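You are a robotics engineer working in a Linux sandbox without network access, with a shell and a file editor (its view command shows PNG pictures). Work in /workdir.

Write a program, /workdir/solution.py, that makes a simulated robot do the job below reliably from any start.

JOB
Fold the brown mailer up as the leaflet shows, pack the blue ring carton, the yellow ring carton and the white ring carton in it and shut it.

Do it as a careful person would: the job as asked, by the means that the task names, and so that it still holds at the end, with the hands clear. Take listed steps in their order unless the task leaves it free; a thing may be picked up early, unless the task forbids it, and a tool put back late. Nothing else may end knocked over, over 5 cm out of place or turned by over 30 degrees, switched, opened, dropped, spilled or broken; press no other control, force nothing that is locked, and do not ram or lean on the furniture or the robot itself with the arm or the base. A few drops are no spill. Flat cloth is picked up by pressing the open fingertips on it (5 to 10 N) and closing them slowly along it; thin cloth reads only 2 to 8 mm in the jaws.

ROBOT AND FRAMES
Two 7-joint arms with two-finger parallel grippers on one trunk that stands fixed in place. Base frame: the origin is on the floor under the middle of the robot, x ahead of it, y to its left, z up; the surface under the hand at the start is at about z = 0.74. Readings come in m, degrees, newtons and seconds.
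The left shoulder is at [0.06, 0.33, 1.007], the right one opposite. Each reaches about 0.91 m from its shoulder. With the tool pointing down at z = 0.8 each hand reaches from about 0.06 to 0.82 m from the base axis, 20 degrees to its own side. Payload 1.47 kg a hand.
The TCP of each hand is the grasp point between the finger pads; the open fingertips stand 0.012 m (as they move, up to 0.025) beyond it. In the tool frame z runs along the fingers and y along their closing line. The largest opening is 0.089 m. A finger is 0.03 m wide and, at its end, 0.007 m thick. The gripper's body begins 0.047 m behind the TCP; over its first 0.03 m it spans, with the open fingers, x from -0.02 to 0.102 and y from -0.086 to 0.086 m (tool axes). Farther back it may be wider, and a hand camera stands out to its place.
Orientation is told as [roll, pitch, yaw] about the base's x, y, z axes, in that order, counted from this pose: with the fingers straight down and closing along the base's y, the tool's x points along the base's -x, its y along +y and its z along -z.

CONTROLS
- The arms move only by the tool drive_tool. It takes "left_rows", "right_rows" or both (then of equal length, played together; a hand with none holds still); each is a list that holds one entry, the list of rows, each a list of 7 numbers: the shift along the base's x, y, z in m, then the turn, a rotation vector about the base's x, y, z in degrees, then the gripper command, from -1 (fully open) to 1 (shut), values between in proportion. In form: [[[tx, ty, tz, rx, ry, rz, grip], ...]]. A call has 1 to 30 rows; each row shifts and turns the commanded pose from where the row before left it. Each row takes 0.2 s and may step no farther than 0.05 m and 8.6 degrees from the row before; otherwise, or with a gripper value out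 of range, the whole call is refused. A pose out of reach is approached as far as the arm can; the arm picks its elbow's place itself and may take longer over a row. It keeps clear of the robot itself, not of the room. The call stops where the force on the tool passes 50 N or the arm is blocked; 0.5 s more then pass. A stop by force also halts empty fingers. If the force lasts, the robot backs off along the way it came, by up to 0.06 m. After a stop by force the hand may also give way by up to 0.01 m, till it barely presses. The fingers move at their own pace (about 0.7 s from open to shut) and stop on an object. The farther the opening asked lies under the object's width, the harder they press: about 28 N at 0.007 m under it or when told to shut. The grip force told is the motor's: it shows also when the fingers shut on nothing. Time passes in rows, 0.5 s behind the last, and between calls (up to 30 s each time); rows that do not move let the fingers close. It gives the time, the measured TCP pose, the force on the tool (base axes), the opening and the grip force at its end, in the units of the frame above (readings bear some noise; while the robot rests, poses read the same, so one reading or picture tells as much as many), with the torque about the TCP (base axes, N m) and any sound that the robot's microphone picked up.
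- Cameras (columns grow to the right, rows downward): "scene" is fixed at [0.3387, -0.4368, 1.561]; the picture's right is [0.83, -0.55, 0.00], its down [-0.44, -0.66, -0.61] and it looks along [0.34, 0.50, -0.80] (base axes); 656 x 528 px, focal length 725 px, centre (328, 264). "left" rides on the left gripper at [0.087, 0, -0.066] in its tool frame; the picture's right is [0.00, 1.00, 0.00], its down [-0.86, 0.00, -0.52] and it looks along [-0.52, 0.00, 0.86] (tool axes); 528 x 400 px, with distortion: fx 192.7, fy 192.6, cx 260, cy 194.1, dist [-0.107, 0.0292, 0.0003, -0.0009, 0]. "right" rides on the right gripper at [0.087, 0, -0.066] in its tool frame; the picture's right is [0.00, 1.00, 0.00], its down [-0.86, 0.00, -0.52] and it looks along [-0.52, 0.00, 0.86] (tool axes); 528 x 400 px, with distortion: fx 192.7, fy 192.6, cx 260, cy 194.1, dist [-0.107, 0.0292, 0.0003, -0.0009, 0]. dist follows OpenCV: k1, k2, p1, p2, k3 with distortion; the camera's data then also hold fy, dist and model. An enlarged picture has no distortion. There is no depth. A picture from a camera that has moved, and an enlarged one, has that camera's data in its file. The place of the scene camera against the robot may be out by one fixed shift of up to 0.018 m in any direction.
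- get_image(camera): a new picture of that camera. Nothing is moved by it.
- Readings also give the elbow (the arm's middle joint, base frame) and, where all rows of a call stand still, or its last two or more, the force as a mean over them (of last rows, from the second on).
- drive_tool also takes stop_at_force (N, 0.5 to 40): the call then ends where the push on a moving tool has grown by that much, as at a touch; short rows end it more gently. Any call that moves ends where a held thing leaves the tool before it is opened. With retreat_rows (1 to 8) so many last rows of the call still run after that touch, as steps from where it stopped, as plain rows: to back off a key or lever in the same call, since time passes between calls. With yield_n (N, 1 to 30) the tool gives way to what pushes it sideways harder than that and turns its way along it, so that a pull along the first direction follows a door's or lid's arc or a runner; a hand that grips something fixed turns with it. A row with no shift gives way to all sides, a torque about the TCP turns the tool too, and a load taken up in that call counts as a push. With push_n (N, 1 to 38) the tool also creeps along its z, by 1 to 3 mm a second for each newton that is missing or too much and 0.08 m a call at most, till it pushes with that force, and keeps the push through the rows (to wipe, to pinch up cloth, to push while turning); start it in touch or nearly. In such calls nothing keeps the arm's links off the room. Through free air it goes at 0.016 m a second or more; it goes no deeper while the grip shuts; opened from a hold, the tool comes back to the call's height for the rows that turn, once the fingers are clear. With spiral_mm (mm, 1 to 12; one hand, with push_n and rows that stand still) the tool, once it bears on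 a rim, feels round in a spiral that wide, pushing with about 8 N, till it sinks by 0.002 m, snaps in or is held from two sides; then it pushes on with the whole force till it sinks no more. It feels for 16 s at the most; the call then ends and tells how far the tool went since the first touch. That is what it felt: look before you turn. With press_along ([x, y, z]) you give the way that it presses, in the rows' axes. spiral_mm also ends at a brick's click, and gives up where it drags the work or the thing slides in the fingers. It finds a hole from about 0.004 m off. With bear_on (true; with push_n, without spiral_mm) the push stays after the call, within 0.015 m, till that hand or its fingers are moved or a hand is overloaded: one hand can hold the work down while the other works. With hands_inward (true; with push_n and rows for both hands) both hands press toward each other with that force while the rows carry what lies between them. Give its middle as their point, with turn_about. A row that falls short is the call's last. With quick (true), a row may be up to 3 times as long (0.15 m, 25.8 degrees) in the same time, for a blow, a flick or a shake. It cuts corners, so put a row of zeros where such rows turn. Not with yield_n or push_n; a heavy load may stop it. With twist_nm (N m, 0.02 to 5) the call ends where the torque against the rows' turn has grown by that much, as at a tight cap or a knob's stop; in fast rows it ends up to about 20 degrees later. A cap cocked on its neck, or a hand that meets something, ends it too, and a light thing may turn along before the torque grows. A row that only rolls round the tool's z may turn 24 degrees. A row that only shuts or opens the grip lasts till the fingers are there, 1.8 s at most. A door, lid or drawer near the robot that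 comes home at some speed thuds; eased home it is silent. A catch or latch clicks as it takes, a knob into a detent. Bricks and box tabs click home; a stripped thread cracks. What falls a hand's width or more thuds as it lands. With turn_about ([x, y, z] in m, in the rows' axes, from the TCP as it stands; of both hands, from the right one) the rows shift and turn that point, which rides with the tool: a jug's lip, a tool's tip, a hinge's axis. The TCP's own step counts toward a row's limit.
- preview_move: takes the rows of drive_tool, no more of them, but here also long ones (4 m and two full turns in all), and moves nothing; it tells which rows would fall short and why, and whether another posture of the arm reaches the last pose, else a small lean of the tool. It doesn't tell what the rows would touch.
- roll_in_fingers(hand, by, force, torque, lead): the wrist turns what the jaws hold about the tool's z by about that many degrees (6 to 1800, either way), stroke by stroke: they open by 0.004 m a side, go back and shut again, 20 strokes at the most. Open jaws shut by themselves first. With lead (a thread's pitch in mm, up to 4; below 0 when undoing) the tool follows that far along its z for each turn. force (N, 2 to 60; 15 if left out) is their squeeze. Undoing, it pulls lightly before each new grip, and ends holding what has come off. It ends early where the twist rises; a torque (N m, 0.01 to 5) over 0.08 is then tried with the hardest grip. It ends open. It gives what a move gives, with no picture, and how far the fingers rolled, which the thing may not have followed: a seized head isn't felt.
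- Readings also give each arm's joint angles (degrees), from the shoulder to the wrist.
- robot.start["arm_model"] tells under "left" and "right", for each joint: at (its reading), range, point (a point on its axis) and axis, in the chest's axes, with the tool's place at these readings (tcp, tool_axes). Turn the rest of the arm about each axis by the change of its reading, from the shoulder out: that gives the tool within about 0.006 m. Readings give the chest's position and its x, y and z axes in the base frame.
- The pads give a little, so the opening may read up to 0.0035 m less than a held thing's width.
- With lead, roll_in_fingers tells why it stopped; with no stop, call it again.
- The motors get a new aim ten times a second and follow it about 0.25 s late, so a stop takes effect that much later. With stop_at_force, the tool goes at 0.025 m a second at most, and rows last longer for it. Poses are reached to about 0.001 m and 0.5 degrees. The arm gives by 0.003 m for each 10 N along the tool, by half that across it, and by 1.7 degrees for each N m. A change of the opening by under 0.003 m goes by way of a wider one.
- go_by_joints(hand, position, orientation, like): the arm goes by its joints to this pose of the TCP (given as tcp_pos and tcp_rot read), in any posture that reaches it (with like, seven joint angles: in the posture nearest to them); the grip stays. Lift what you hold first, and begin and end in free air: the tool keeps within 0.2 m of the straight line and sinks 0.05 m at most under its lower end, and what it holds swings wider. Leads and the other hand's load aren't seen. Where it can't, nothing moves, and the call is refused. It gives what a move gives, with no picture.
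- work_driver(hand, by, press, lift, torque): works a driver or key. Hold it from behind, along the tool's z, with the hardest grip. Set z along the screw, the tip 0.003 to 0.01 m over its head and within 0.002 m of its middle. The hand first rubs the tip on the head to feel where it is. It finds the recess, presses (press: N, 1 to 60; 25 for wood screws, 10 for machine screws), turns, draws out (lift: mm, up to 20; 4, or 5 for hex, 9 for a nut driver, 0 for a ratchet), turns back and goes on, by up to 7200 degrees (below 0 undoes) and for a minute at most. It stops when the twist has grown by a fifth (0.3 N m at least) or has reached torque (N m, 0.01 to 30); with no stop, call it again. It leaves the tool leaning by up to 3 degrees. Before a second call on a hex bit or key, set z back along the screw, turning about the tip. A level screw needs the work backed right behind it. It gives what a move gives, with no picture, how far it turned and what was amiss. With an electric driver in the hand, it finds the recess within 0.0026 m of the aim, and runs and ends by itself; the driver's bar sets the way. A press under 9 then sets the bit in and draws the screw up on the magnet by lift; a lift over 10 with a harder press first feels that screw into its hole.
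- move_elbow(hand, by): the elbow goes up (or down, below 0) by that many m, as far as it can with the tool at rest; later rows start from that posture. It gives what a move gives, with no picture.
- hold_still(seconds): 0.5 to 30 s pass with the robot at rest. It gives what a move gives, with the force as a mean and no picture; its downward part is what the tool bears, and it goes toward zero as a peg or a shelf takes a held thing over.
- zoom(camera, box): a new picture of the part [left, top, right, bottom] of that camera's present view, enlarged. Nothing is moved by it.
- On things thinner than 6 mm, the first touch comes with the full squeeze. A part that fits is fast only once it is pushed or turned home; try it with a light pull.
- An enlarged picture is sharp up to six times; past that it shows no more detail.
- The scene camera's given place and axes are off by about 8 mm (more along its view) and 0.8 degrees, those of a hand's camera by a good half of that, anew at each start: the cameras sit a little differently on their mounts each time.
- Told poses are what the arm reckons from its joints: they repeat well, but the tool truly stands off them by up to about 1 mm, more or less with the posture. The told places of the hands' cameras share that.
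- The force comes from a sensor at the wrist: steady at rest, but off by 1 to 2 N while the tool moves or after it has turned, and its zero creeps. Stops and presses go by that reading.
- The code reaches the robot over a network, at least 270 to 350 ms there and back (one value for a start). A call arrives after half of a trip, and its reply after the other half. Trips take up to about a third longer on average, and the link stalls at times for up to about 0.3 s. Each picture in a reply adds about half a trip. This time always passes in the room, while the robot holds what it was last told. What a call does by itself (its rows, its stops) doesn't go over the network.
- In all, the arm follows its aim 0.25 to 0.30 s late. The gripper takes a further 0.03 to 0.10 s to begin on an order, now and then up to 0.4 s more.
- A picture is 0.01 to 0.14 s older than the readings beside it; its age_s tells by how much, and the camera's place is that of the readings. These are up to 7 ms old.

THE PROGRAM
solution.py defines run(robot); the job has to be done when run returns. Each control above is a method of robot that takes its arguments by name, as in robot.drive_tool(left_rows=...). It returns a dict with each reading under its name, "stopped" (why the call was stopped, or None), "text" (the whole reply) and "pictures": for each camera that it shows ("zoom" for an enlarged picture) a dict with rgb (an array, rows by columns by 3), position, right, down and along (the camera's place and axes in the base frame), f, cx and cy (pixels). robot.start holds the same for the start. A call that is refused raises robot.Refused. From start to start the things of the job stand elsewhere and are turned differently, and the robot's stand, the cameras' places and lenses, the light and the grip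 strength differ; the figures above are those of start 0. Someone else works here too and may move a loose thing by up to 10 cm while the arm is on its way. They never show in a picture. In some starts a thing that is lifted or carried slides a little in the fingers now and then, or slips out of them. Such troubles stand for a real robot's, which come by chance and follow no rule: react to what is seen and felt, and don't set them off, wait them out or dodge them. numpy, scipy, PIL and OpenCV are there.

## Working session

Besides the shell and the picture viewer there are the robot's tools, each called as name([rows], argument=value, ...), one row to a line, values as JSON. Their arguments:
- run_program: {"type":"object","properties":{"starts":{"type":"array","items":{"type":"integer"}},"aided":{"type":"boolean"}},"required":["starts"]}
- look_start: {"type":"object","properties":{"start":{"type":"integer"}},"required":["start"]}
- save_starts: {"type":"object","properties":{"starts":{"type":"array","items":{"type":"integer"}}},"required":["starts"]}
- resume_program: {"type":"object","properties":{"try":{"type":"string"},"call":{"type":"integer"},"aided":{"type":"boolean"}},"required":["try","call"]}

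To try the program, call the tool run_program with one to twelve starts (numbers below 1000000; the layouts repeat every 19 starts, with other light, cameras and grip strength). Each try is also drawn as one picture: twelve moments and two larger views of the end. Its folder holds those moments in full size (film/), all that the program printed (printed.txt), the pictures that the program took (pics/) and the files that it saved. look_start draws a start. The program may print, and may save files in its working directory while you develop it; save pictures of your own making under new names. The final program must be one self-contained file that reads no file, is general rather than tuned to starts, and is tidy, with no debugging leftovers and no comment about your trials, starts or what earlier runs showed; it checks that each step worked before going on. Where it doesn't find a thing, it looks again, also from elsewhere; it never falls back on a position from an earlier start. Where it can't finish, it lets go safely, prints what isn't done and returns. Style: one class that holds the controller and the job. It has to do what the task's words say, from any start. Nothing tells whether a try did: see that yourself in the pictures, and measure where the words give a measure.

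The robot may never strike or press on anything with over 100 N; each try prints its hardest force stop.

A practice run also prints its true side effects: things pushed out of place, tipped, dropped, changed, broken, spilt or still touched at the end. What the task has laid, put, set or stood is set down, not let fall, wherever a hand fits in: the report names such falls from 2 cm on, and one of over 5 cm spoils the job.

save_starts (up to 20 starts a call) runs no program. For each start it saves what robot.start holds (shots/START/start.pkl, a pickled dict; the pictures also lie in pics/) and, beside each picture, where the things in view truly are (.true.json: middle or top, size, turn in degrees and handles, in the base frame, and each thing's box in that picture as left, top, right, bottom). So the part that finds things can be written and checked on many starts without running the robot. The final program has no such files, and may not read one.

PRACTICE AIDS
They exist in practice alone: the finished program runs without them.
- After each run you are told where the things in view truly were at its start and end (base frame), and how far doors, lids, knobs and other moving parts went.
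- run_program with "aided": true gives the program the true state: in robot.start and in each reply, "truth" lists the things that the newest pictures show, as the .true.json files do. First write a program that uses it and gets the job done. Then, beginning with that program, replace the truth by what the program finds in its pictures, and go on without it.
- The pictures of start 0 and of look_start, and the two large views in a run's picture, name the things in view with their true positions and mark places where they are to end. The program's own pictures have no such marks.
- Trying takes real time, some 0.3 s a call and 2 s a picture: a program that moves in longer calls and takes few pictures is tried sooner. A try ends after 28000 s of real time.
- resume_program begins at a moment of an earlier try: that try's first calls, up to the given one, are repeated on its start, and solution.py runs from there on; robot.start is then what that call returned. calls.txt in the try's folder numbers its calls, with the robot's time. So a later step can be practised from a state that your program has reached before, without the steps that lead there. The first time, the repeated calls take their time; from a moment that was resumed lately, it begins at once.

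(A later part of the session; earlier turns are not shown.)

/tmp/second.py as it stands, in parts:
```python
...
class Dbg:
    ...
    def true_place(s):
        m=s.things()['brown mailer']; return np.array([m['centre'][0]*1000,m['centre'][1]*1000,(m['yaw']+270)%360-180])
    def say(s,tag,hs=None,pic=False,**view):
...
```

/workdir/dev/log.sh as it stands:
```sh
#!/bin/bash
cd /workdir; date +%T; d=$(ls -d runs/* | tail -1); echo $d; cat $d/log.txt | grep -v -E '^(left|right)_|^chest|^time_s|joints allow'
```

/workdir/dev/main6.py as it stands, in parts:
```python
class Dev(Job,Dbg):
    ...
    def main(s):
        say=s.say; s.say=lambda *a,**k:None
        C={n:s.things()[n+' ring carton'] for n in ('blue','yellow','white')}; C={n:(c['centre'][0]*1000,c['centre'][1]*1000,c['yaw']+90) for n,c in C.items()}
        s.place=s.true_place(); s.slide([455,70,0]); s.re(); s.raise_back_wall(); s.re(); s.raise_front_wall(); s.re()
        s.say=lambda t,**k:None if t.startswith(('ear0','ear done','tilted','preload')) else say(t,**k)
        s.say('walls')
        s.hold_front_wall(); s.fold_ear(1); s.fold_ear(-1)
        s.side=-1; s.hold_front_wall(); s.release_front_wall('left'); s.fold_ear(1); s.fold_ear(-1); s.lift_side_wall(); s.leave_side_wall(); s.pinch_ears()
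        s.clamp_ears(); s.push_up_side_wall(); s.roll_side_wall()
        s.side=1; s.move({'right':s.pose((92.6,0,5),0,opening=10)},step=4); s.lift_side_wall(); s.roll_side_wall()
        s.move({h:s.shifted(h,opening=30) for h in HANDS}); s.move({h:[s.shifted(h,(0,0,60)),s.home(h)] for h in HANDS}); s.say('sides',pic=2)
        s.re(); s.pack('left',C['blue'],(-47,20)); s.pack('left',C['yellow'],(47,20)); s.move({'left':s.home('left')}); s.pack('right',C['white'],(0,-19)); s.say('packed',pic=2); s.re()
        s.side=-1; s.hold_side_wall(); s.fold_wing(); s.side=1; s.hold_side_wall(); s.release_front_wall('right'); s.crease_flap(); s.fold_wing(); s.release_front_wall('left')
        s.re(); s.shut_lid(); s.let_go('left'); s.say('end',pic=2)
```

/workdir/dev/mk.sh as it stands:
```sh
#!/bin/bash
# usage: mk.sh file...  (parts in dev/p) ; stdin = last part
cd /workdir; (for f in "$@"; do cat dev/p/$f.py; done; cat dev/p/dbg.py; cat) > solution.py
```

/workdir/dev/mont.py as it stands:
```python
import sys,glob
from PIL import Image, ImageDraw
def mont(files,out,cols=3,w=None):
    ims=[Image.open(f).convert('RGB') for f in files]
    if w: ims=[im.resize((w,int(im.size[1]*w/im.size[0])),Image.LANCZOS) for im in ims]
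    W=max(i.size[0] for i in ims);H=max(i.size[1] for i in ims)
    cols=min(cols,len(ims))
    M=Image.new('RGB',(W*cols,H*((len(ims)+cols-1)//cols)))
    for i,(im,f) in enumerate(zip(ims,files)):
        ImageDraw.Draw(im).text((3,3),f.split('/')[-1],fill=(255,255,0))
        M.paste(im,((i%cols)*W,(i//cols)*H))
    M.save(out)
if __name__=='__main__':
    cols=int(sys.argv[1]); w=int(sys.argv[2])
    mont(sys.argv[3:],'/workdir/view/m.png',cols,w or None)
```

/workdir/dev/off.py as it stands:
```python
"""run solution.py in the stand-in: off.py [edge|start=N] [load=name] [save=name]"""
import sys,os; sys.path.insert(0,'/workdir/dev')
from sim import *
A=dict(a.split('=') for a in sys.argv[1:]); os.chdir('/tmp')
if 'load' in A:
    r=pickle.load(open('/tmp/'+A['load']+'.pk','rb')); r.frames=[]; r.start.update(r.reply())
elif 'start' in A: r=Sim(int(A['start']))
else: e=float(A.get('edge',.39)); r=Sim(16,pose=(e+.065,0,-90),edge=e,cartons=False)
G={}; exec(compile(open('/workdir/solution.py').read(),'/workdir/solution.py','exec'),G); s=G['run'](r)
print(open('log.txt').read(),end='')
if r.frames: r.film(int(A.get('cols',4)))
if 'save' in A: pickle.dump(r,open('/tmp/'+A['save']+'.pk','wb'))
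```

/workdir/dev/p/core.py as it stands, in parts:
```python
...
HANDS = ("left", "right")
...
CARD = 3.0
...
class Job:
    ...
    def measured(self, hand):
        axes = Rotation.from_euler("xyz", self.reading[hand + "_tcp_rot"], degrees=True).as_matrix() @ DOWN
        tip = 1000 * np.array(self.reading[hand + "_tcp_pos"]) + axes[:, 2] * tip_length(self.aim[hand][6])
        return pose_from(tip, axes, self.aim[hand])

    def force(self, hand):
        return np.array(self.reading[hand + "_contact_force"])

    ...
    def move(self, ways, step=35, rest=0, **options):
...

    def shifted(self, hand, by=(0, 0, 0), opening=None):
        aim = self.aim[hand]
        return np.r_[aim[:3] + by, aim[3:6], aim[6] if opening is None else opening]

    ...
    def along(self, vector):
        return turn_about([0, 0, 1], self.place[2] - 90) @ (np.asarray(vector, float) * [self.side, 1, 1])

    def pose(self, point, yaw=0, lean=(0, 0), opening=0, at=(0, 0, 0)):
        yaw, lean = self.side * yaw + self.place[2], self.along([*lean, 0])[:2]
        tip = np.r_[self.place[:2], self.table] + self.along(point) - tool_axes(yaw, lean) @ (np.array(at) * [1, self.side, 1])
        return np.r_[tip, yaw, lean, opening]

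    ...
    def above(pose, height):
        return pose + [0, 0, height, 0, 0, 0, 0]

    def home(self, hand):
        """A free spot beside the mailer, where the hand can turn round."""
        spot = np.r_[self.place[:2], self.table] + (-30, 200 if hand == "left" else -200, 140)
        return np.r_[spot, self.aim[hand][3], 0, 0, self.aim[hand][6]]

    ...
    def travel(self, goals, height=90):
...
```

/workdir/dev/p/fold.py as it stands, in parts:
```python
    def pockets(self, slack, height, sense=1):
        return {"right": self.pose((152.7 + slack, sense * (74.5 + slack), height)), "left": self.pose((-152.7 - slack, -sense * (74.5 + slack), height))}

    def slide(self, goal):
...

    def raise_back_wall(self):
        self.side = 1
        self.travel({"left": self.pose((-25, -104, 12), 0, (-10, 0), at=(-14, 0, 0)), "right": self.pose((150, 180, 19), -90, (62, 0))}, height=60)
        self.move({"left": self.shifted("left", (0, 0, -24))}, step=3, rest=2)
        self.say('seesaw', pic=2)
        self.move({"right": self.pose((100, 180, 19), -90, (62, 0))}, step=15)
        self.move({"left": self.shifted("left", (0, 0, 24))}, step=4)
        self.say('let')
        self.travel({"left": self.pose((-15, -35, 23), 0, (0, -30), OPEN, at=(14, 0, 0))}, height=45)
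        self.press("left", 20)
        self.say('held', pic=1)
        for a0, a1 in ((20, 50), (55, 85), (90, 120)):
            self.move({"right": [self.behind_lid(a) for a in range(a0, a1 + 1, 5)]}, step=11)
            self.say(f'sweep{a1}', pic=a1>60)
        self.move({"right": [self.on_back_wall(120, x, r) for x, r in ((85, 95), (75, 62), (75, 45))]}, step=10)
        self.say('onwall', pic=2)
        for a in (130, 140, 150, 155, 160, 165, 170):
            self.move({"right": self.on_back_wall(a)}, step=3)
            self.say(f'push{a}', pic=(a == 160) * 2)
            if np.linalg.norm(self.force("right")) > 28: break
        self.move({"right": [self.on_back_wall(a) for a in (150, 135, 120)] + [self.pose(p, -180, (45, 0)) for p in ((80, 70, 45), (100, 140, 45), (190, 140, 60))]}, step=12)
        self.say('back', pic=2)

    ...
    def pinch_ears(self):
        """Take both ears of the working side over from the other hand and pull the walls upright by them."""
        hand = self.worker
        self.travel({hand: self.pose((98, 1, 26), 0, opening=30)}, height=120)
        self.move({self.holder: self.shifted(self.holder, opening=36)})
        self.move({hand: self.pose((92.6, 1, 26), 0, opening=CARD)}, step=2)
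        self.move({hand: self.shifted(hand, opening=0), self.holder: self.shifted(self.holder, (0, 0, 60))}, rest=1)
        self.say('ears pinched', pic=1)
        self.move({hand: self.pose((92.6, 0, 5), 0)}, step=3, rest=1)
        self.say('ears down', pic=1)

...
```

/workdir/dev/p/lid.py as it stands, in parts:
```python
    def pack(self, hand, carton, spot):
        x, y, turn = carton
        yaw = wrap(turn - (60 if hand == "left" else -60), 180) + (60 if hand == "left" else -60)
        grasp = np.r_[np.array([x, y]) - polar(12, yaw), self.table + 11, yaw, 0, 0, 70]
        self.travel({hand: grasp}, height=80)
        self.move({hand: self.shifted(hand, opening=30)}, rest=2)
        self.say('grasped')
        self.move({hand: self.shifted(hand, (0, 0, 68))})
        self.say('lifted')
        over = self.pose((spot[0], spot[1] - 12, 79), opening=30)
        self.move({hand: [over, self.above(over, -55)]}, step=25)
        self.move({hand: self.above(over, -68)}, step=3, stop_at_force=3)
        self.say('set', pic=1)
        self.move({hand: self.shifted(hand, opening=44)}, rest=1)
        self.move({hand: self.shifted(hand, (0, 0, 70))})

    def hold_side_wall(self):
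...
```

```bash
cd /workdir/dev; python3 - <<'E'
p='p/lid.py'; s=open(p).read()
s=s.replace("""        self.move({hand: [over, self.above(over, -55)]}, step=25)
""","""        self.move({hand: [np.r_[self.home(hand)[:2], over[2:]], over, self.above(over, -55)]}, step=25)
""").replace("""        self.move({hand: self.shifted(hand, (0, 0, 70))})
""","""        self.move({hand: [self.shifted(hand, (0, 0, 70)), self.home(hand)]})
""")
open(p,'w').write(s)
p='main6.py'; s=open(p).read()
s=s.replace(" s.move({'left':s.home('left')});","")
open(p,'w').write(s)
E
./mk.sh core fold lid < main6.py; time python3 off.py start=16 cols=8 | cut -c1-190 | tail -46
```

```text
roll180 t252 L(-92 -3 23)f(-0 -0 -0)w9.6 R(92 -3 24)f(0 0 0)w9.8 M(-0.0 2.2 1.6)0.1/0 Ro=90 Ri=90  [sound: a click] !clickR=1
squeezed t253 L(-92 -3 23)f(-0 -0 -0)w9.6 R(92 -3 24)f(0 0 1)w9.6 M(-0.1 2.2 1.6)0.1/0 
sides t257 L(-200 -29 140)f(-0 -0 0)w30.0 R(200 -31 140)f(0 -0 0)w30.0 M(-0.1 2.2 1.6)0.1/0 
grasped t265 L(-256 116 11)f(0 0 -0)w37.8 R(200 -34 140)f(-0 0 0)w30.0 M(0.0 0.0 1.5)-0.0/0 
lifted t266 L(-256 116 79)f(0 -0 -0)w37.7 R(200 -34 140)f(0 -0 0)w30.0 M(0.0 0.0 1.5)-0.0/0 
set t273 L(-47 8 16)f(-0 0 0)w37.8 R(200 -34 140)f(-0 0 0)w30.0 M(0.0 0.0 1.6)-0.0/0 
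grasped t284 L(-350 261 11)f(0 0 0)w37.8 R(200 -34 140)f(0 -0 0)w30.0 M(0.0 0.0 1.6)-0.0/0 
lifted t286 L(-350 261 79)f(-0 -0 -0)w37.7 R(200 -34 140)f(0 -0 0)w30.0 M(0.0 0.0 1.6)-0.0/0 
set t294 L(47 8 17)f(-0 -0 0)w37.8 R(200 -34 140)f(-0 0 0)w30.0 M(0.0 0.0 1.6)-0.0/0 
grasped t306 L(-200 -28 140)f(0 -0 0)w44.0 R(323 111 11)f(-0 -0 0)w37.8 M(0.0 0.0 1.6)-0.0/0 
lifted t307 L(-200 -28 140)f(0 -0 0)w44.0 R(323 111 79)f(0 0 -0)w37.7 M(0.0 0.0 1.6)-0.0/0 
set t315 L(-200 -28 140)f(0 -0 0)w44.0 R(0 -31 17)f(-0 -0 0)w37.8 M(0.0 0.0 1.6)-0.0/0 
packed t318 L(-200 -28 140)f(-0 0 0)w44.0 R(200 -32 140)f(0 -0 0)w44.0 M(0.0 0.0 1.6)-0.0/0 
side held t324 L(-200 -28 140)f(0 0 0)w44.0 R(93 -28 35)f(1 -0 4)w9.6 M(0.6 0.2 1.5)-0.1/0 
twisted t338 L(-88 50 129)f(-1 0 -1)w2.9 R(93 -28 34)f(0 -0 3)w9.6 M(0.0 -0.3 1.6)0.2/0 lid=-13 Lw=84 
behind t346 L(-136 87 101)f(0 0 -0)w42.0 R(93 -28 34)f(1 -0 2)w9.6 M(0.3 -0.2 1.6)0.0/0 lid=-15 Lw=42 
wing t347 L(-122 76 104)f(-0 0 0)w41.9 R(93 -28 34)f(1 -0 2)w9.6 M(0.3 -0.2 1.6)0.0/0 Lw=48 
wing t349 L(-111 71 106)f(-1 0 0)w42.0 R(93 -28 34)f(1 -0 2)w9.6 M(0.4 -0.1 1.6)-0.0/0 Lw=65 
wing t350 L(-96 72 105)f(-3 0 0)w42.0 R(94 -28 34)f(2 -0 1)w9.6 M(1.3 0.6 1.6)-0.4/0 Lw=86 
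in t352 L(-68 69 106)f(-4 1 -0)w18.9 R(95 -28 33)f(4 -0 1)w9.6 M(2.8 0.6 1.9)-0.5/0 lid=-13 Lw=143 
flat t354 L(-68 72 105)f(-3 0 -0)w8.2 R(94 -28 33)f(3 -0 1)w9.6 M(2.0 0.4 1.8)-0.4/0 B=88 lid=-15 Lw=167 
wing done t356 L(-139 66 107)f(-0 -0 -0)w42.0 R(93 -28 33)f(0 0 1)w9.7 M(0.5 0.2 1.6)-0.1/0 B=85 lid=-17 Lw=93 
side held t366 L(-92 -28 35)f(-0 -0 4)w9.6 R(92 -28 33)f(-0 0 0)w9.6 M(-0.0 -0.0 1.6)-0.0/0 
flap t379 L(-92 -28 34)f(0 -0 3)w9.7 R(40 100 186)f(-0 0 -0)w2.8 M(0.1 -0.1 1.6)-0.0/0 lid=-12 
bent t383 L(-92 -28 34)f(0 1 2)w9.6 R(40 69 165)f(-0 -0 3)w2.8 M(0.2 0.5 1.6)0.1/0 lid=-11 tuck=103 
flap done t388 L(-92 -28 34)f(0 0 2)w9.6 R(61 49 217)f(0 -0 0)w30.0 M(0.1 -0.1 1.5)-0.0/0 lid=-15 tuck=55 
twisted t399 L(-92 -28 33)f(-0 -0 1)w9.6 R(88 51 129)f(0 0 -0)w2.9 M(0.0 -0.7 1.6)-0.1/0 B=86 lid=-14 Lw=92 Rw=84 
behind t406 L(-92 -28 33)f(-0 -0 0)w9.6 R(136 87 101)f(-0 0 -0)w42.0 M(-0.1 -0.5 1.6)0.0/0 B=85 lid=-15 Rw=42 
wing t408 L(-93 -28 33)f(-0 -0 -0)w9.6 R(122 76 104)f(0 0 -0)w41.9 M(-0.2 -0.6 1.5)0.1/0 Rw=48 
wing t409 L(-93 -28 33)f(-1 -0 -0)w9.6 R(111 71 105)f(1 0 -0)w41.9 M(-0.8 -0.4 1.6)0.2/0 lid=-14 tuck=54 Rw=64 
wing t411 L(-94 -28 33)f(-2 -0 -0)w9.6 R(96 72 105)f(3 0 0)w42.0 M(-1.7 0.1 1.6)0.4/0 lid=-15 Rw=85 
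in t413 L(-95 -28 33)f(-4 -0 -0)w9.6 R(68 69 106)f(4 0 0)w19.0 M(-2.6 0.1 1.8)0.5/0 lid=-13 Rw=144 
flat t414 L(-94 -28 33)f(-3 -0 -0)w9.6 R(68 72 105)f(3 0 -0)w8.1 M(-1.7 -0.2 1.8)0.3/0 B=87 lid=-14 Rw=167 
wing done t416 L(-93 -28 33)f(-0 -0 -0)w9.6 R(139 66 107)f(0 -0 -0)w42.0 M(-0.2 -0.4 1.6)0.0/0 B=85 lid=-17 Rw=93 
over t430 L(-214 100 43)f(-0 0 -0)w79.9 R(10 121 186)f(0 0 -0)w30.0 M(0.0 0.0 1.5)-0.0/0 tuck=53 
wings in t435 L(-214 100 43)f(0 -0 0)w79.9 R(10 -27 142)f(0 0 1)w29.9 M(0.0 0.0 1.5)-0.0/0 B=91 lid=39 tuck=66 
backed t439 L(-9 76 33)f(0 -0 -0)w79.9 R(10 -37 128)f(0 -0 2)w30.0 M(0.0 0.0 1.6)-0.0/0 lid=47 
tuck t441 L(-9 76 33)f(-0 1 0)w79.9 R(10 -30 118)f(0 -2 2)w40.2 M(-0.5 2.6 1.6)0.6/0 lid=48 tuck=82 
tuck t442 L(-9 77 34)f(-0 2 0)w80.0 R(10 -22 112)f(0 -3 3)w50.4 M(-0.9 4.1 1.5)1.4/0 lid=50 tuck=91 
tuck t444 L(-9 77 33)f(-0 2 0)w80.0 R(10 -15 106)f(0 -4 3)w60.5 M(-0.9 4.2 1.6)1.5/0 lid=53 tuck=99 
tuck t446 L(-9 78 33)f(-0 3 0)w80.0 R(10 -15 93)f(1 -4 2)w70.5 M(-0.9 4.5 1.6)1.5/0 lid=61 
tuck t447 L(-9 78 34)f(-0 3 0)w80.0 R(10 -17 77)f(1 -3 2)w70.4 M(-0.9 4.6 1.6)1.6/0 lid=68 
tucked t449 L(-9 78 34)f(-0 2 0)w80.0 R(10 -18 68)f(0 -1 4)w66.2 M(-1.1 4.6 1.6)1.6/0 lid=78 tuck=96  !HANDGAP-body/pouter=-14
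pressed t452 L(-9 76 33)f(-0 -0 -0)w79.9 R(10 -68 57)f(0 1 3)w66.1 M(-1.0 -0.4 1.6)1.0/0 lid=91 tuck=88  !HANDGAP-body/pouter=-15
shut t453 L(-9 76 33)f(-0 -0 -0)w79.9 R(10 -69 106)f(0 -0 0)w65.9 M(-1.0 -0.4 1.6)1.0/0 
end t457 L(-9 76 124)f(-0 0 0)w79.9 R(10 -69 106)f(0 0 0)w65.9 M(-1.0 -0.4 1.6)1.0/0 Lw=91 
real	1m15.745s
user	1m15.806s
sys	0m0.072s
```

```bash
cd /workdir/dev; python3 - <<'E'
p='p/fold.py'; s=open(p).read()
s=s.replace("""        self.move({hand: self.pose((92.6, 1, 26), 0, opening=CARD)}, step=2)
""","""        self.place = self.place + self.along((0, 2, 0))
        self.move({hand: self.pose((92.6, 0, 26), 0, opening=CARD)}, step=2)
""")
open(p,'w').write(s)
E
./mk.sh core fold lid < main6.py
```

```text
(no output)
```

run_program(starts=[16], aided=true)

```text
start 16: the program ran to its end; ended at 6 s after 3 calls; force stops 1, the hardest at 50 N; side effects: none; picture: runs/026_start16/film.png
truly, at the start (base frame, m): brown mailer middle [0.498, 0.074, 0.741], turned -91.0 degrees; blue ring carton middle [0.582, 0.338, 0.754], turned 153.0 degrees; brown mailer inside top [0.502, 0.074, 0.743], turned -91.0 degrees; yellow ring carton middle [0.723, 0.434, 0.754], turned 169.0 degrees; white ring carton middle [0.572, -0.263, 0.754], turned 160.0 degrees; brown mailer left inner wall middle [0.5, 0.259, 0.741], turned to 0.0 degrees (shut 90.0, open 0.0); brown mailer right inner wall middle [0.495, -0.111, 0.741], turned to 0.0 degrees (shut 90.0, open 0.0); brown mailer left wall top middle [0.5, 0.228, 0.741], turned to 0.0 degrees (shut 90.0, open 0.0); brown mailer right wall top middle [0.496, -0.08, 0.741], turned to 0.0 degrees (shut 90.0, open 0.0); brown mailer left front ear middle [0.416, 0.193,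 0.741], turned to -0.0 degrees (shut 90.0, open 0.0); brown mailer right front ear middle [0.412, -0.042, 0.741], turned to -0.0 degrees (shut 90.0, open 0.0); brown mailer right outer wall middle [0.496, -0.049, 0.741], turned to -0.0 degrees (shut 90.0, open 0.0); brown mailer left outer wall middle [0.499, 0.198, 0.741], turned to -0.0 degrees (shut 90.0, open 0.0); brown mailer right back ear middle [0.58, -0.045, 0.741], turned to 0.0 degrees (shut 90.0, open 0.0); brown mailer left back ear middle [0.583, 0.191, 0.741], turned to 0.0 degrees (shut 90.0, open 0.0); steel flask middle [0.615, 0.555, 0.807], turned -90.0 degrees
truly, at the end (base frame, m): brown mailer middle [0.498, 0.074, 0.741], turned -91.0 degrees; blue ring carton middle [0.582, 0.338, 0.754], turned 153.0 degrees; brown mailer inside top [0.502, 0.074, 0.743], turned -91.0 degrees; yellow ring carton middle [0.723, 0.434, 0.754], turned 169.0 degrees; white ring carton middle [0.572, -0.263, 0.754], turned 160.0 degrees; brown mailer left front ear middle [0.416, 0.193, 0.741], turned to -0.0 degrees (shut 90.0, open 0.0); brown mailer right back ear middle [0.58, -0.045, 0.741], turned to 0.0 degrees (shut 90.0, open 0.0); brown mailer left wall top middle [0.5, 0.228, 0.741], turned to 0.0 degrees (shut 90.0, open 0.0); brown mailer right wall top middle [0.496, -0.08, 0.741], turned to 0.0 degrees (shut 90.0, open 0.0); brown mailer left inner wall middle [0.5, 0.259, 0.741], turned to 0.0 degrees (shut 90.0, open 0.0); brown mailer right inner wall middle [0.495, -0.111, 0.741], turned to 0.0 degrees (shut 90.0, open 0.0); brown mailer left outer wall middle [0.499, 0.198, 0.741], turned to -0.0 degrees (shut 90.0, open 0.0); brown mailer right outer wall middle [0.496, -0.049, 0.741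], turned to -0.0 degrees (shut 90.0, open 0.0); brown mailer right lid wing middle [0.666, -0.033, 0.741], turned to 0.0 degrees (shut 90.0, open 0.0); brown mailer front wall middle [0.413, 0.075, 0.741], turned to 0.0 degrees (shut 90.0, open 0.0); brown mailer back wall middle [0.583, 0.073, 0.741], turned to -0.0 degrees (shut 90.0, open 0.0)
truly, parts that move: brown mailer left inner wall turns from 90 (shut) to 0 (open) degrees: 0 at the start, 0 to 0 on the way, 0 at the end; brown mailer right inner wall turns from 90 (shut) to 0 (open) degrees: 0 at the start, 0 to 0 on the way, 0 at the end; brown mailer left wall top turns from 90 (shut) to 0 (open) degrees: 0 at the start, 0 to 0 on the way, 0 at the end; brown mailer right wall top turns from 90 (shut) to 0 (open) degrees: 0 at the start, 0 to 0 on the way, 0 at the end; brown mailer left front ear turns from 90 (shut) to 0 (open) degrees: -0 at the start, -0 to -0 on the way, -0 at the end; brown mailer right front ear turns from 90 (shut) to 0 (open) degrees: -0 at the start, -0 to -0 on the way, -0 at the end; brown mailer right outer wall turns from 90 (shut) to 0 (open) degrees: -0 at the start, -0 to -0 on the way, -0 at the end; brown mailer left outer wall turns from 90 (shut) to 0 (open) degrees: -0 at the start, -0 to -0 on the way, -0 at the end
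```

```bash
/workdir/dev/log.sh | cut -c1-200
```

```text
05:47:16
runs/026_start16
EXC [('main', 521), ('slide', 175), ('move', 96)] Trouble('stopped in row 3 (left hand): the force on the tool passed its limit at 50 N (the readings are from after the stop); the commanded pose is no
```

```bash
cd /workdir/runs/026_start16; cat log.txt; cat rec.txt | cut -c1-400; cat calls.txt | cut -c1-300; sed -n 170,178p ../../solution.py; cat printed.txt | head -30
```

```text
EXC [('main', 521), ('slide', 175), ('move', 96)] Trouble('stopped in row 3 (left hand): the force on the tool passed its limit at 50 N (the readings are from after the stop); the commanded pose is now the measured one')
[[[0.4189, 0.2352, 0.7763], [0.0, 0.0, -0.9], [118.1, -17.0, -107.5, 147.8, -32.6, 31.1, -142.4]], [[0.5768, -0.087, 0.7756], [-0.2, 0.0, -1.1], [39.0, 34.8, -15.5, 103.4, 12.5, 43.6, -161.8]]]
[[[0.4191, 0.2351, 0.7642], [0.0, 0.0, -0.9], [123.5, -19.1, -113.7, 147.4, -36.8, 30.0, -139.3]], [[0.5768, -0.0863, 0.7645], [-0.1, -0.1, -1.1], [38.6, 36.1, -14.9, 103.4, 12.8, 42.2, -162.0]]]
[[[0.4204, 0.234, 0.7645], [-0.1, 0.0, -0.9], [123.8, -19.3, -113.9, 147.1, -37.0, 30.0, -139.2]], [[0.575, -0.0854, 0.7645], [-0.1, 0.0, -1.0], [38.7, 35.8, -14.8, 103.7, 12.7, 42.1, -161.8]]]
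1 3.2 s drive_tool
2 4.9 s drive_tool
3 6.2 s drive_tool
    def slide(self, goal):
        self.side = 1
        self.travel(self.pockets(7, 12), height=60)
        self.move(self.pockets(7, -1.5), step=4)
        self.say('down')
        self.move(self.pockets(0.7, -1.5), step=3)
        self.say('caged')
        ways = []
        for self.place in np.linspace(self.place, goal, 12):
```

```bash
cd /workdir/runs; grep -H -E '^(down|caged|slid|touch)' */log.txt */printed.txt | cut -c1-200 | head -40; grep -l "50 N" */log.txt */printed.txt; head -5 017*/calls.txt
```

```text
005_start17/log.txt:touchL t6 L(-36.9 9.9 9.4)f(-0.1 -0.1 0.6)w0 R(221.3 0.3 30.1)f(-0.1 0.4 -0.1)w0 M(1 1 2)-88/0  STOP:stopped in row 12 (left hand): the force on the to
005_start17/log.txt:touchR t12 L(-37.0 9.9 9.4)f(-0.1 -0.1 0.8)w0 R(220.6 0.0 0.1)f(-0.0 -0.4 0.2)w0 M(1 1 1)-88/0  STOP:stopped in row 18 (right hand): the force on the t
006_start16/log.txt:touchR t8 L(-36.9 10.4 8.7)f(-5.1 -3.5 19.6)w0 R(220.0 -0.7 0.1)f(-0.1 -0.0 0.3)w0 M(-0 1 1)-91/0  STOP:stopped in row 7 (right hand): the force on the to
007_start16/log.txt:touchR t32 L(-35.9 11.7 8.7)f(-2.8 -2.1 19.6)w0 R(221.9 0.5 0.1)f(0.0 -0.2 0.0)w0 M(1 2 1)-91/0  STOP:stopped in row 5 (right hand): the force on the to
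015_start16/log.txt:down t5 L(-160 -82 0)f(-0 0 -0) R(160 82 1)f(0 -0 -0) M(0.0 0.0 1.0)0.0/0 
015_start16/log.txt:caged t6 L(-152 -74 0)f(-0 -0 0) R(152 75 1)f(0 0 0) M(0.0 0.0 2.0)0.0/0 
015_start16/log.txt:slid t10 L(-153 -73 3)f(-3 2 9) R(152 74 1)f(0 0 0) M(-8.0 6.0 2.0)-1.0/0 
016_start16/log.txt:down t5 L(-159 -82 -0)f(-2 -5 9) R(159 82 0)f(-1 -0 2) M(0.0 0.0 1.0)0.0/0 
016_start16/log.txt:caged t6 L(-155 -75 0)f(-4 -3 9) R(153 75 0)f(1 1 2) M(0.0 0.0 1.0)0.0/0 
016_start16/log.txt:slid t10 L(-155 -75 0)f(-5 2 8) R(153 75 0)f(-1 1 3) M(-2.0 1.0 2.0)0.0/0 
012_start16/log.txt
026_start16/log.txt
1 3.1 s drive_tool
2 4.9 s drive_tool
3 6.3 s drive_tool
4 9.6 s drive_tool
5 11.1 s drive_tool
```

```bash
cd /workdir/dev; cat > e1.py <<'E'
class Dev(Job,Dbg):
    def t(s,tag,*a,**k):
        try: s.move(*a,**k); x=''
        except Trouble as e: x=' STOP'+str(e)[10:28]
        except s.robot.Refused as e: x=' REF '+str(e)
        f=lambda h:'z%.1f f(%.0f %.0f %.0f)'%(s.measured(h)[2]-740,*s.force(h))
        print(tag,f('left'),f('right'),x,file=s.log,flush=True); return x
    def main(s):
        s.place=s.true_place()
        P=lambda sl,z,o:{h:np.r_[p[:6],o] for h,p in s.pockets(sl,z).items()}
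        s.travel(s.pockets(9, 12), height=60)
        for name,z,o,k in (('closed',-1.5,0,{}),('open2',-1.5,2,{}),('deep',-3,0,{}),('deep2',-3,2,{}),('push3',0,0,dict(push_n=3))):
            s.move(P(9,6,o),step=4); s.t(name,P(9,z,o),step=4)
            for i in range(2):
                if s.t(' in',P(2,z,o),step=3,**k): break
                if s.t(' out',P(9,z,o),step=3,**k): break
        print(s.reading['text'][:400],file=s.log)
E
./mk.sh core fold lid < e1.py
```

```text
(no output)
```

run_program(starts=[16], aided=true)

```text
start 16: the program ran to its end; ended at 35 s after 22 calls; force stops 3, the hardest at 50 N; side effects: none; picture: runs/027_start16/film.png
truly, at the start (base frame, m): brown mailer middle [0.498, 0.074, 0.741], turned -91.0 degrees; blue ring carton middle [0.582, 0.338, 0.754], turned 153.0 degrees; brown mailer inside top [0.502, 0.074, 0.743], turned -91.0 degrees; yellow ring carton middle [0.723, 0.434, 0.754], turned 169.0 degrees; white ring carton middle [0.572, -0.263, 0.754], turned 160.0 degrees; brown mailer left inner wall middle [0.5, 0.259, 0.741], turned to 0.0 degrees (shut 90.0, open 0.0); brown mailer right inner wall middle [0.495, -0.111, 0.741], turned to 0.0 degrees (shut 90.0, open 0.0); brown mailer left wall top middle [0.5, 0.228, 0.741], turned to 0.0 degrees (shut 90.0, open 0.0); brown mailer right wall top middle [0.496, -0.08, 0.741], turned to 0.0 degrees (shut 90.0, open 0.0); brown mailer left front ear middle [0.416, 0.193, 0.741], turned to -0.0 degrees (shut 90.0, open 0.0); brown mailer right front ear middle [0.412, -0.042, 0.741], turned to -0.0 degrees (shut 90.0, open 0.0); brown mailer right outer wall middle [0.496, -0.049, 0.741], turned to -0.0 degrees (shut 90.0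, open 0.0); brown mailer left outer wall middle [0.499, 0.198, 0.741], turned to -0.0 degrees (shut 90.0, open 0.0); brown mailer right back ear middle [0.58, -0.045, 0.741], turned to 0.0 degrees (shut 90.0, open 0.0); brown mailer left back ear middle [0.583, 0.191, 0.741], turned to 0.0 degrees (shut 90.0, open 0.0); steel flask middle [0.615, 0.555, 0.807], turned -90.0 degrees
truly, at the end (base frame, m): brown mailer middle [0.498, 0.074, 0.741], turned -91.0 degrees; blue ring carton middle [0.582, 0.338, 0.754], turned 153.0 degrees; brown mailer inside top [0.502, 0.074, 0.743], turned -91.0 degrees; yellow ring carton middle [0.723, 0.434, 0.754], turned 169.0 degrees; white ring carton middle [0.572, -0.263, 0.754], turned 160.0 degrees; brown mailer left front ear middle [0.416, 0.193, 0.741], turned to -0.0 degrees (shut 90.0, open 0.0); brown mailer right back ear middle [0.58, -0.045, 0.741], turned to 0.0 degrees (shut 90.0, open 0.0); brown mailer left wall top middle [0.5, 0.228, 0.741], turned to 0.0 degrees (shut 90.0, open 0.0); brown mailer right wall top middle [0.496, -0.08, 0.741], turned to 0.0 degrees (shut 90.0, open 0.0); brown mailer left inner wall middle [0.5, 0.259, 0.741], turned to 0.0 degrees (shut 90.0, open 0.0); brown mailer right inner wall middle [0.495, -0.111, 0.741], turned to 0.0 degrees (shut 90.0, open 0.0); brown mailer left outer wall middle [0.499, 0.198, 0.741], turned to -0.0 degrees (shut 90.0, open 0.0); brown mailer right outer wall middle [0.496, -0.049, 0.741], turned to -0.0 degrees (shut 90.0, open 0.0); brown mailer right lid wing middle [0.666, -0.033, 0.741], turned to 0.0 degrees (shut 90.0, open 0.0); brown mailer front wall middle [0.413, 0.075, 0.741], turned to 0.0 degrees (shut 90.0, open 0.0); brown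 mailer back wall middle [0.583, 0.073, 0.741], turned to -0.0 degrees (shut 90.0, open 0.0)
truly, parts that move: brown mailer left inner wall turns from 90 (shut) to 0 (open) degrees: 0 at the start, 0 to 0 on the way, 0 at the end; brown mailer right inner wall turns from 90 (shut) to 0 (open) degrees: 0 at the start, 0 to 0 on the way, 0 at the end; brown mailer left wall top turns from 90 (shut) to 0 (open) degrees: 0 at the start, 0 to 0 on the way, 0 at the end; brown mailer right wall top turns from 90 (shut) to 0 (open) degrees: 0 at the start, 0 to 0 on the way, 0 at the end; brown mailer left front ear turns from 90 (shut) to 0 (open) degrees: -0 at the start, -0 to -0 on the way, -0 at the end; brown mailer right front ear turns from 90 (shut) to 0 (open) degrees: -0 at the start, -0 to -0 on the way, -0 at the end; brown mailer right outer wall turns from 90 (shut) to 0 (open) degrees: -0 at the start, -0 to -0 on the way, -0 at the end; brown mailer left outer wall turns from 90 (shut) to 0 (open) degrees: -0 at the start, -0 to -0 on the way, -0 at the end
```

```bash
/workdir/dev/log.sh | cut -c1-300
```

```text
05:49:45
runs/027_start16
closed z0.1 f(-2 1 9) z0.2 f(-2 -1 3) 
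 in z0.2 f(0 0 0) z0.3 f(-0 0 0)  STOP row 4 (left hand)
open2 z-0.0 f(-3 1 9) z0.1 f(-1 -0 3) 
 in z0.1 f(-5 2 9) z0.3 f(1 -1 3) 
 out z0.1 f(3 -2 5) z0.2 f(-2 1 5) 
 in z-0.0 f(-5 3 10) z0.4 f(2 -1 3) 
 out z0.3 f(2 -2 5) z0.2 f(-2 2 5) 
deep z-0.2 f(-6 2 13) z0.2 f(-2 -1 5) 
 in z0.0 f(-0 -1 2) z0.0 f(-0 0 0)  STOP row 4 (left hand)
deep2 z-0.0 f(-5 2 12) z0.4 f(-2 -1 5) 
 in z0.2 f(0 -0 1) z0.1 f(-1 -0 1)  STOP row 4 (left hand)
push3 z0.2 f(0 -0 -0) z0.1 f(-0 -0 1) 
 in z0.1 f(0 0 0) z0.1 f(0 -1 2) 
 out z0.1 f(1 -1 3) z-0.1 f(-2 1 4) 
 in z0.2 f(-0 0 0) z0.1 f(1 -1 3) 
 out z0.0 f(2 -1 2) z0.2 f(-1 2 4) 
```

```bash
cd /workdir/dev; python3 - <<'E'
p='p/fold.py'; s=open(p).read()
a=s.index("    def slide("); b=s.index("    def raise_back_wall")
s=s[:a]+'''    def slide(self, goal):
        self.side = 1
        self.travel(self.pockets(7, 8), height=60)
        self.settle()
        self.move(self.pockets(7, 0), step=4)
        self.say('down')
        ways = [self.pockets(slack, 0) for slack in (7, 7, 4, 0.7)]
        for self.place in np.linspace(self.place, goal, 12):
            ways.append(self.pockets(0.7, 0))
        ways.append(self.pockets(5, 0))
        self.move({hand: [w[hand] for w in ways] for hand in HANDS}, step=6, push_n=3)
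        self.say('slid')
        self.move(self.pockets(7, 40))
        self.settle()

'''+s[b:]
open(p,'w').write(s)
p='p/core.py'; s=open(p).read()
s=s.replace('''    def shifted(self''','''    def settle(self, hands=HANDS):
        """Count further moves from where the free hands really are."""
        for hand in hands:
            self.aim[hand] = self.measured(hand)

    def shifted(self''')
open(p,'w').write(s)
E
sed -i "s/s.slide(\[455,70,0\]); s.re();/s.slide([455,70,0]); say('slid'); s.re();/" main6.py; ./mk.sh core fold lid < main6.py
```

```text
(no output)
```

run_program(starts=[16], aided=true)

```text
start 16: the program ran to its end; ended at 233 s after 99 calls; force stops 0; side effects: mailer right front ear is still touched; mailer right back ear is still touched; mailer left inner is still touched; picture: runs/028_start16/film.png
truly, at the start (base frame, m): brown mailer middle [0.498, 0.074, 0.741], turned -91.0 degrees; blue ring carton middle [0.582, 0.338, 0.754], turned 153.0 degrees; brown mailer inside top [0.502, 0.074, 0.743], turned -91.0 degrees; yellow ring carton middle [0.723, 0.434, 0.754], turned 169.0 degrees; white ring carton middle [0.572, -0.263, 0.754], turned 160.0 degrees; brown mailer left inner wall middle [0.5, 0.259, 0.741], turned to 0.0 degrees (shut 90.0, open 0.0); brown mailer right inner wall middle [0.495, -0.111, 0.741], turned to 0.0 degrees (shut 90.0, open 0.0); brown mailer left wall top middle [0.5, 0.228, 0.741], turned to 0.0 degrees (shut 90.0, open 0.0); brown mailer right wall top middle [0.496, -0.08, 0.741], turned to 0.0 degrees (shut 90.0, open 0.0); brown mailer left front ear middle [0.416, 0.193, 0.741], turned to -0.0 degrees (shut 90.0, open 0.0); brown mailer right front ear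 middle [0.412, -0.042, 0.741], turned to -0.0 degrees (shut 90.0, open 0.0); brown mailer right outer wall middle [0.496, -0.049, 0.741], turned to -0.0 degrees (shut 90.0, open 0.0); brown mailer left outer wall middle [0.499, 0.198, 0.741], turned to -0.0 degrees (shut 90.0, open 0.0); brown mailer right back ear middle [0.58, -0.045, 0.741], turned to 0.0 degrees (shut 90.0, open 0.0); brown mailer left back ear middle [0.583, 0.191, 0.741], turned to 0.0 degrees (shut 90.0, open 0.0); steel flask middle [0.615, 0.555, 0.807], turned -90.0 degrees
truly, at the end (base frame, m): brown mailer middle [0.462, 0.072, 0.742], turned -88.0 degrees; blue ring carton middle [0.582, 0.338, 0.754], turned 153.0 degrees; brown mailer inside top [0.466, 0.073, 0.743], turned -88.0 degrees; yellow ring carton middle [0.723, 0.434, 0.754], turned 169.0 degrees; white ring carton middle [0.572, -0.263, 0.754], turned 160.0 degrees; brown mailer left wall top middle [0.459, 0.171, 0.798], turned to 70.9 degrees (shut 90.0, open 0.0); brown mailer left inner wall middle [0.46, 0.145, 0.784], turned to 59.4 degrees (shut 90.0, open 0.0); brown mailer right front ear middle [0.434, -0.021, 0.767], turned to 90.0 degrees (shut 90.0, open 0.0); brown mailer right back ear middle [0.497, -0.019, 0.767], turned to 90.0 degrees (shut 90.0, open 0.0); brown mailer left outer wall middle [0.459, 0.171, 0.769], turned to 84.1 degrees (shut 90.0, open 0.0); brown mailer left front ear middle [0.428, 0.164, 0.767], turned to 89.3 degrees (shut 90.0, open 0.0); brown mailer right outer wall middle [0.466, -0.051, 0.742], turned to 0.9 degrees (shut 90.0, open 0.0); brown mailer left back ear middle [0.491, 0.166, 0.767], turned to 89.3 degrees (shut 90.0, open 0.0); brown mailer right wall top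 middle [0.467, -0.082, 0.742], turned to 0.0 degrees (shut 90.0, open 0.0); brown mailer left lid wing middle [0.528, 0.179, 0.852], turned to -1.5 degrees (shut 90.0, open 0.0); brown mailer right inner wall middle [0.468, -0.112, 0.743], turned to -0.0 degrees (shut 90.0, open 0.0)
truly, parts that move: brown mailer left inner wall turns from 90 (shut) to 0 (open) degrees: 0 at the start, 0 to 59.6 on the way, 59.4 at the end; brown mailer right inner wall turns from 90 (shut) to 0 (open) degrees: 0 at the start, 0 to 0 on the way, -0 at the end; brown mailer left wall top turns from 90 (shut) to 0 (open) degrees: 0 at the start, 0 to 72.4 on the way, 70.9 at the end; brown mailer right wall top turns from 90 (shut) to 0 (open) degrees: 0 at the start, 0 to 0 on the way, 0 at the end; brown mailer left front ear turns from 90 (shut) to 0 (open) degrees: -0 at the start, -2 to 163.7 on the way, 89.3 at the end; brown mailer right front ear turns from 90 (shut) to 0 (open) degrees: -0 at the start, -1.9 to 163.2 on the way, 90 at the end; brown mailer right outer wall turns from 90 (shut) to 0 (open) degrees: -0 at the start, -0 to 6.9 on the way, 0.9 at the end; brown mailer left outer wall turns from 90 (shut) to 0 (open) degrees: -0 at the start, -0 to 90.3 on the way, 84.1 at the end
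```

```bash
/workdir/dev/log.sh | cut -c1-200
```

```text
06:02:46
runs/028_start16
slid t10 L(-159 -82 39)f(-0 0 -0) R(159 80 39)f(0 -0 0) M(0.0 3.0 2.0)0.0/0 
walls t96 L(-202 -22 141)f(0 0 0) R(200 -36 141)f(1 -2 0) M(0.0 0.0 1.0)0.0/0 Lfe=-1 Lbe=-10 Rfe=-1 Rw=9 
pinched t111 L(-55 -57 24)f(-3 1 6)w2.9 R(200 -36 141)f(1 -2 0) M(-1.0 1.0 2.0)0.0/0 F=90 B=76 
ear t119 L(-55 -56 24)f(-3 2 5)w3.3 R(73 49 24)f(2 -2 -0) M(-0.9 2.0 1.0)0.0/0 B=66 lid=-12 Rbe=155 
ear t129 L(-55 -56 24)f(-4 1 6)w2.9 R(77 -35 24)f(1 -1 -0) M(-0.9 2.0 1.0)0.0/0 Rfe=163 Rbe=79 
pinched t138 L(-54 -56 24)f(-2 0 6)w2.9 R(56 -57 24)f(2 -3 6)w3.3 M(0.0 1.0 1.0)0.0/0 Rfe=84 
ear t151 L(-71 49 24)f(-2 1 0) R(55 -56 24)f(1 -3 5)w3.3 M(-0.9 2.0 1.0)0.0/0 Lbe=158 
ear t161 L(-75 -36 24)f(-3 3 1) R(56 -56 24)f(2 -3 7)w3.3 M(-1.0 1.0 2.0)0.0/0 Lfe=164 Lbe=81 
half t180 L(-211 -3 55)f(-1 1 0)w60.1 R(57 -56 24)f(3 -3 5)w2.9 M(0.1 2.0 1.0)0.0/0 Lfe=86 Lo=39 Lt=10 Li=9 
upright t183 L(-141 -3 84)f(-1 0 0)w60.1 R(56 -56 24)f(2 -3 4)w2.9 M(0.1 2.0 2.0)0.0/0 Lfe=89 Lbe=87 Lo=84 Lt=7 Li=6 
ears pinched t194 L(-93 -0 26)f(-0 0 0)w3.3 R(57 -59 82)f(1 -2 -0)w36.1 M(1.1 1.0 2.0)-1.0/0 F=72 B=67 Lbe=88 Lo=39 Lt=1 Li=1 
ears down t197 L(-92 -0 7)f(-1 -1 4)w3.3 R(56 -59 82)f(1 -3 -0)w36.1 M(1.2 4.0 1.0)-1.0/0 F=81 B=89 Lbe=90 Lo=36 
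clamped t214 L(-93 -0 5)f(-3 0 -0)w3.3 R(91 3 9)f(0 2 22)w3.3 M(-0.8 5.0 2.0)0.0/0 Lfe=90 Lo=23 Rfe=91 Rbe=91 
second t220 L(-257 -3 14)f(-0 0 0)w60.5 R(91 3 8)f(-1 2 20)w3.3 M(-0.8 5.0 2.0)0.0/0 F=92 B=92 
upright t224 L(-140 -3 85)f(-1 0 0)w60.1 R(91 3 8)f(-1 2 20)w3.3 M(-0.8 5.0 3.0)0.0/1 Lo=86 Lt=4 Li=3 Ro=1 
over t227 L(-85 -2 58)f(0 0 6)w62.0 R(91 3 8)f(-1 2 20)w3.3 M(-0.8 5.0 1.0)0.0/0 Lo=90 Lt=62 Li=15 Lw=-2 
roll110 t230 L(-77 -2 46)f(2 1 7)w47.5 R(92 3 9)f(0 1 21)w2.9 M(-0.8 5.0 1.0)0.0/0 Lo=89 Lt=72 Li=30 Rfe=90 Rbe=90 
EXC [('main', 531), ('roll_side_wall', 341), ('move', 96)] Trouble('stopped in row 4 (left hand): the held thing left the tool; the commanded pose is now the measured one')
end t233 L(-84 -1 38)f(0 -0 2)w34.8 R(92 2 9)f(0 -1 2)w3.3 M(0.2 5.0 2.0)0.0/0 Lo=84 Lt=71 Li=59 
```

```bash
cd /workdir/runs/028_start16; ls pics film; tail -32 calls.txt | tr '\n' ';'; python3 ../../dev/mont.py 2 640 $(ls pics/*zoom*.png | tail -2)
```

```text
film:
00_0s.png
01_22s.png
02_34s.png
03_53s.png
04_74s.png
05_91s.png
06_104s.png
07_126s.png
08_151s.png
09_183s.png
10_205s.png
11_233s.png

pics:
000_left.json
000_left.png
000_right.json
000_right.png
000_scene.json
000_scene.png
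006_zoom.json
006_zoom.png
035_zoom.json
035_zoom.png
058_zoom.json
058_zoom.png
124_zoom.json
124_zoom.png
128_zoom.json
128_zoom.png
68 156.0 s drive_tool;69 157.5 s drive_tool;70 161.4 s drive_tool;71 164.0 s drive_tool;72 165.7 s drive_tool;73 171.8 s go_by_joints;74 174.6 s drive_tool;75 176.4 s drive_tool;76 178.1 s drive_tool;77 180.3 s drive_tool;78 182.8 s drive_tool;79 185.9 s drive_tool;80 189.3 s drive_tool;81 191.2 s drive_tool;82 192.7 s drive_tool;83 194.1 s drive_tool;84 196.6 s drive_tool;85 198.7 s drive_tool;86 205.1 s go_by_joints;87 207.4 s drive_tool;88 208.8 s drive_tool;89 210.1 s drive_tool;90 212.7 s drive_tool;91 214.2 s drive_tool;92 215.8 s drive_tool;93 219.7 s drive_tool;94 223.7 s drive_tool;95 226.6 s drive_tool;96 226.9 s zoom;97 230.3 s drive_tool;98 232.6 s drive_tool;99 232.9 s zoom;
```

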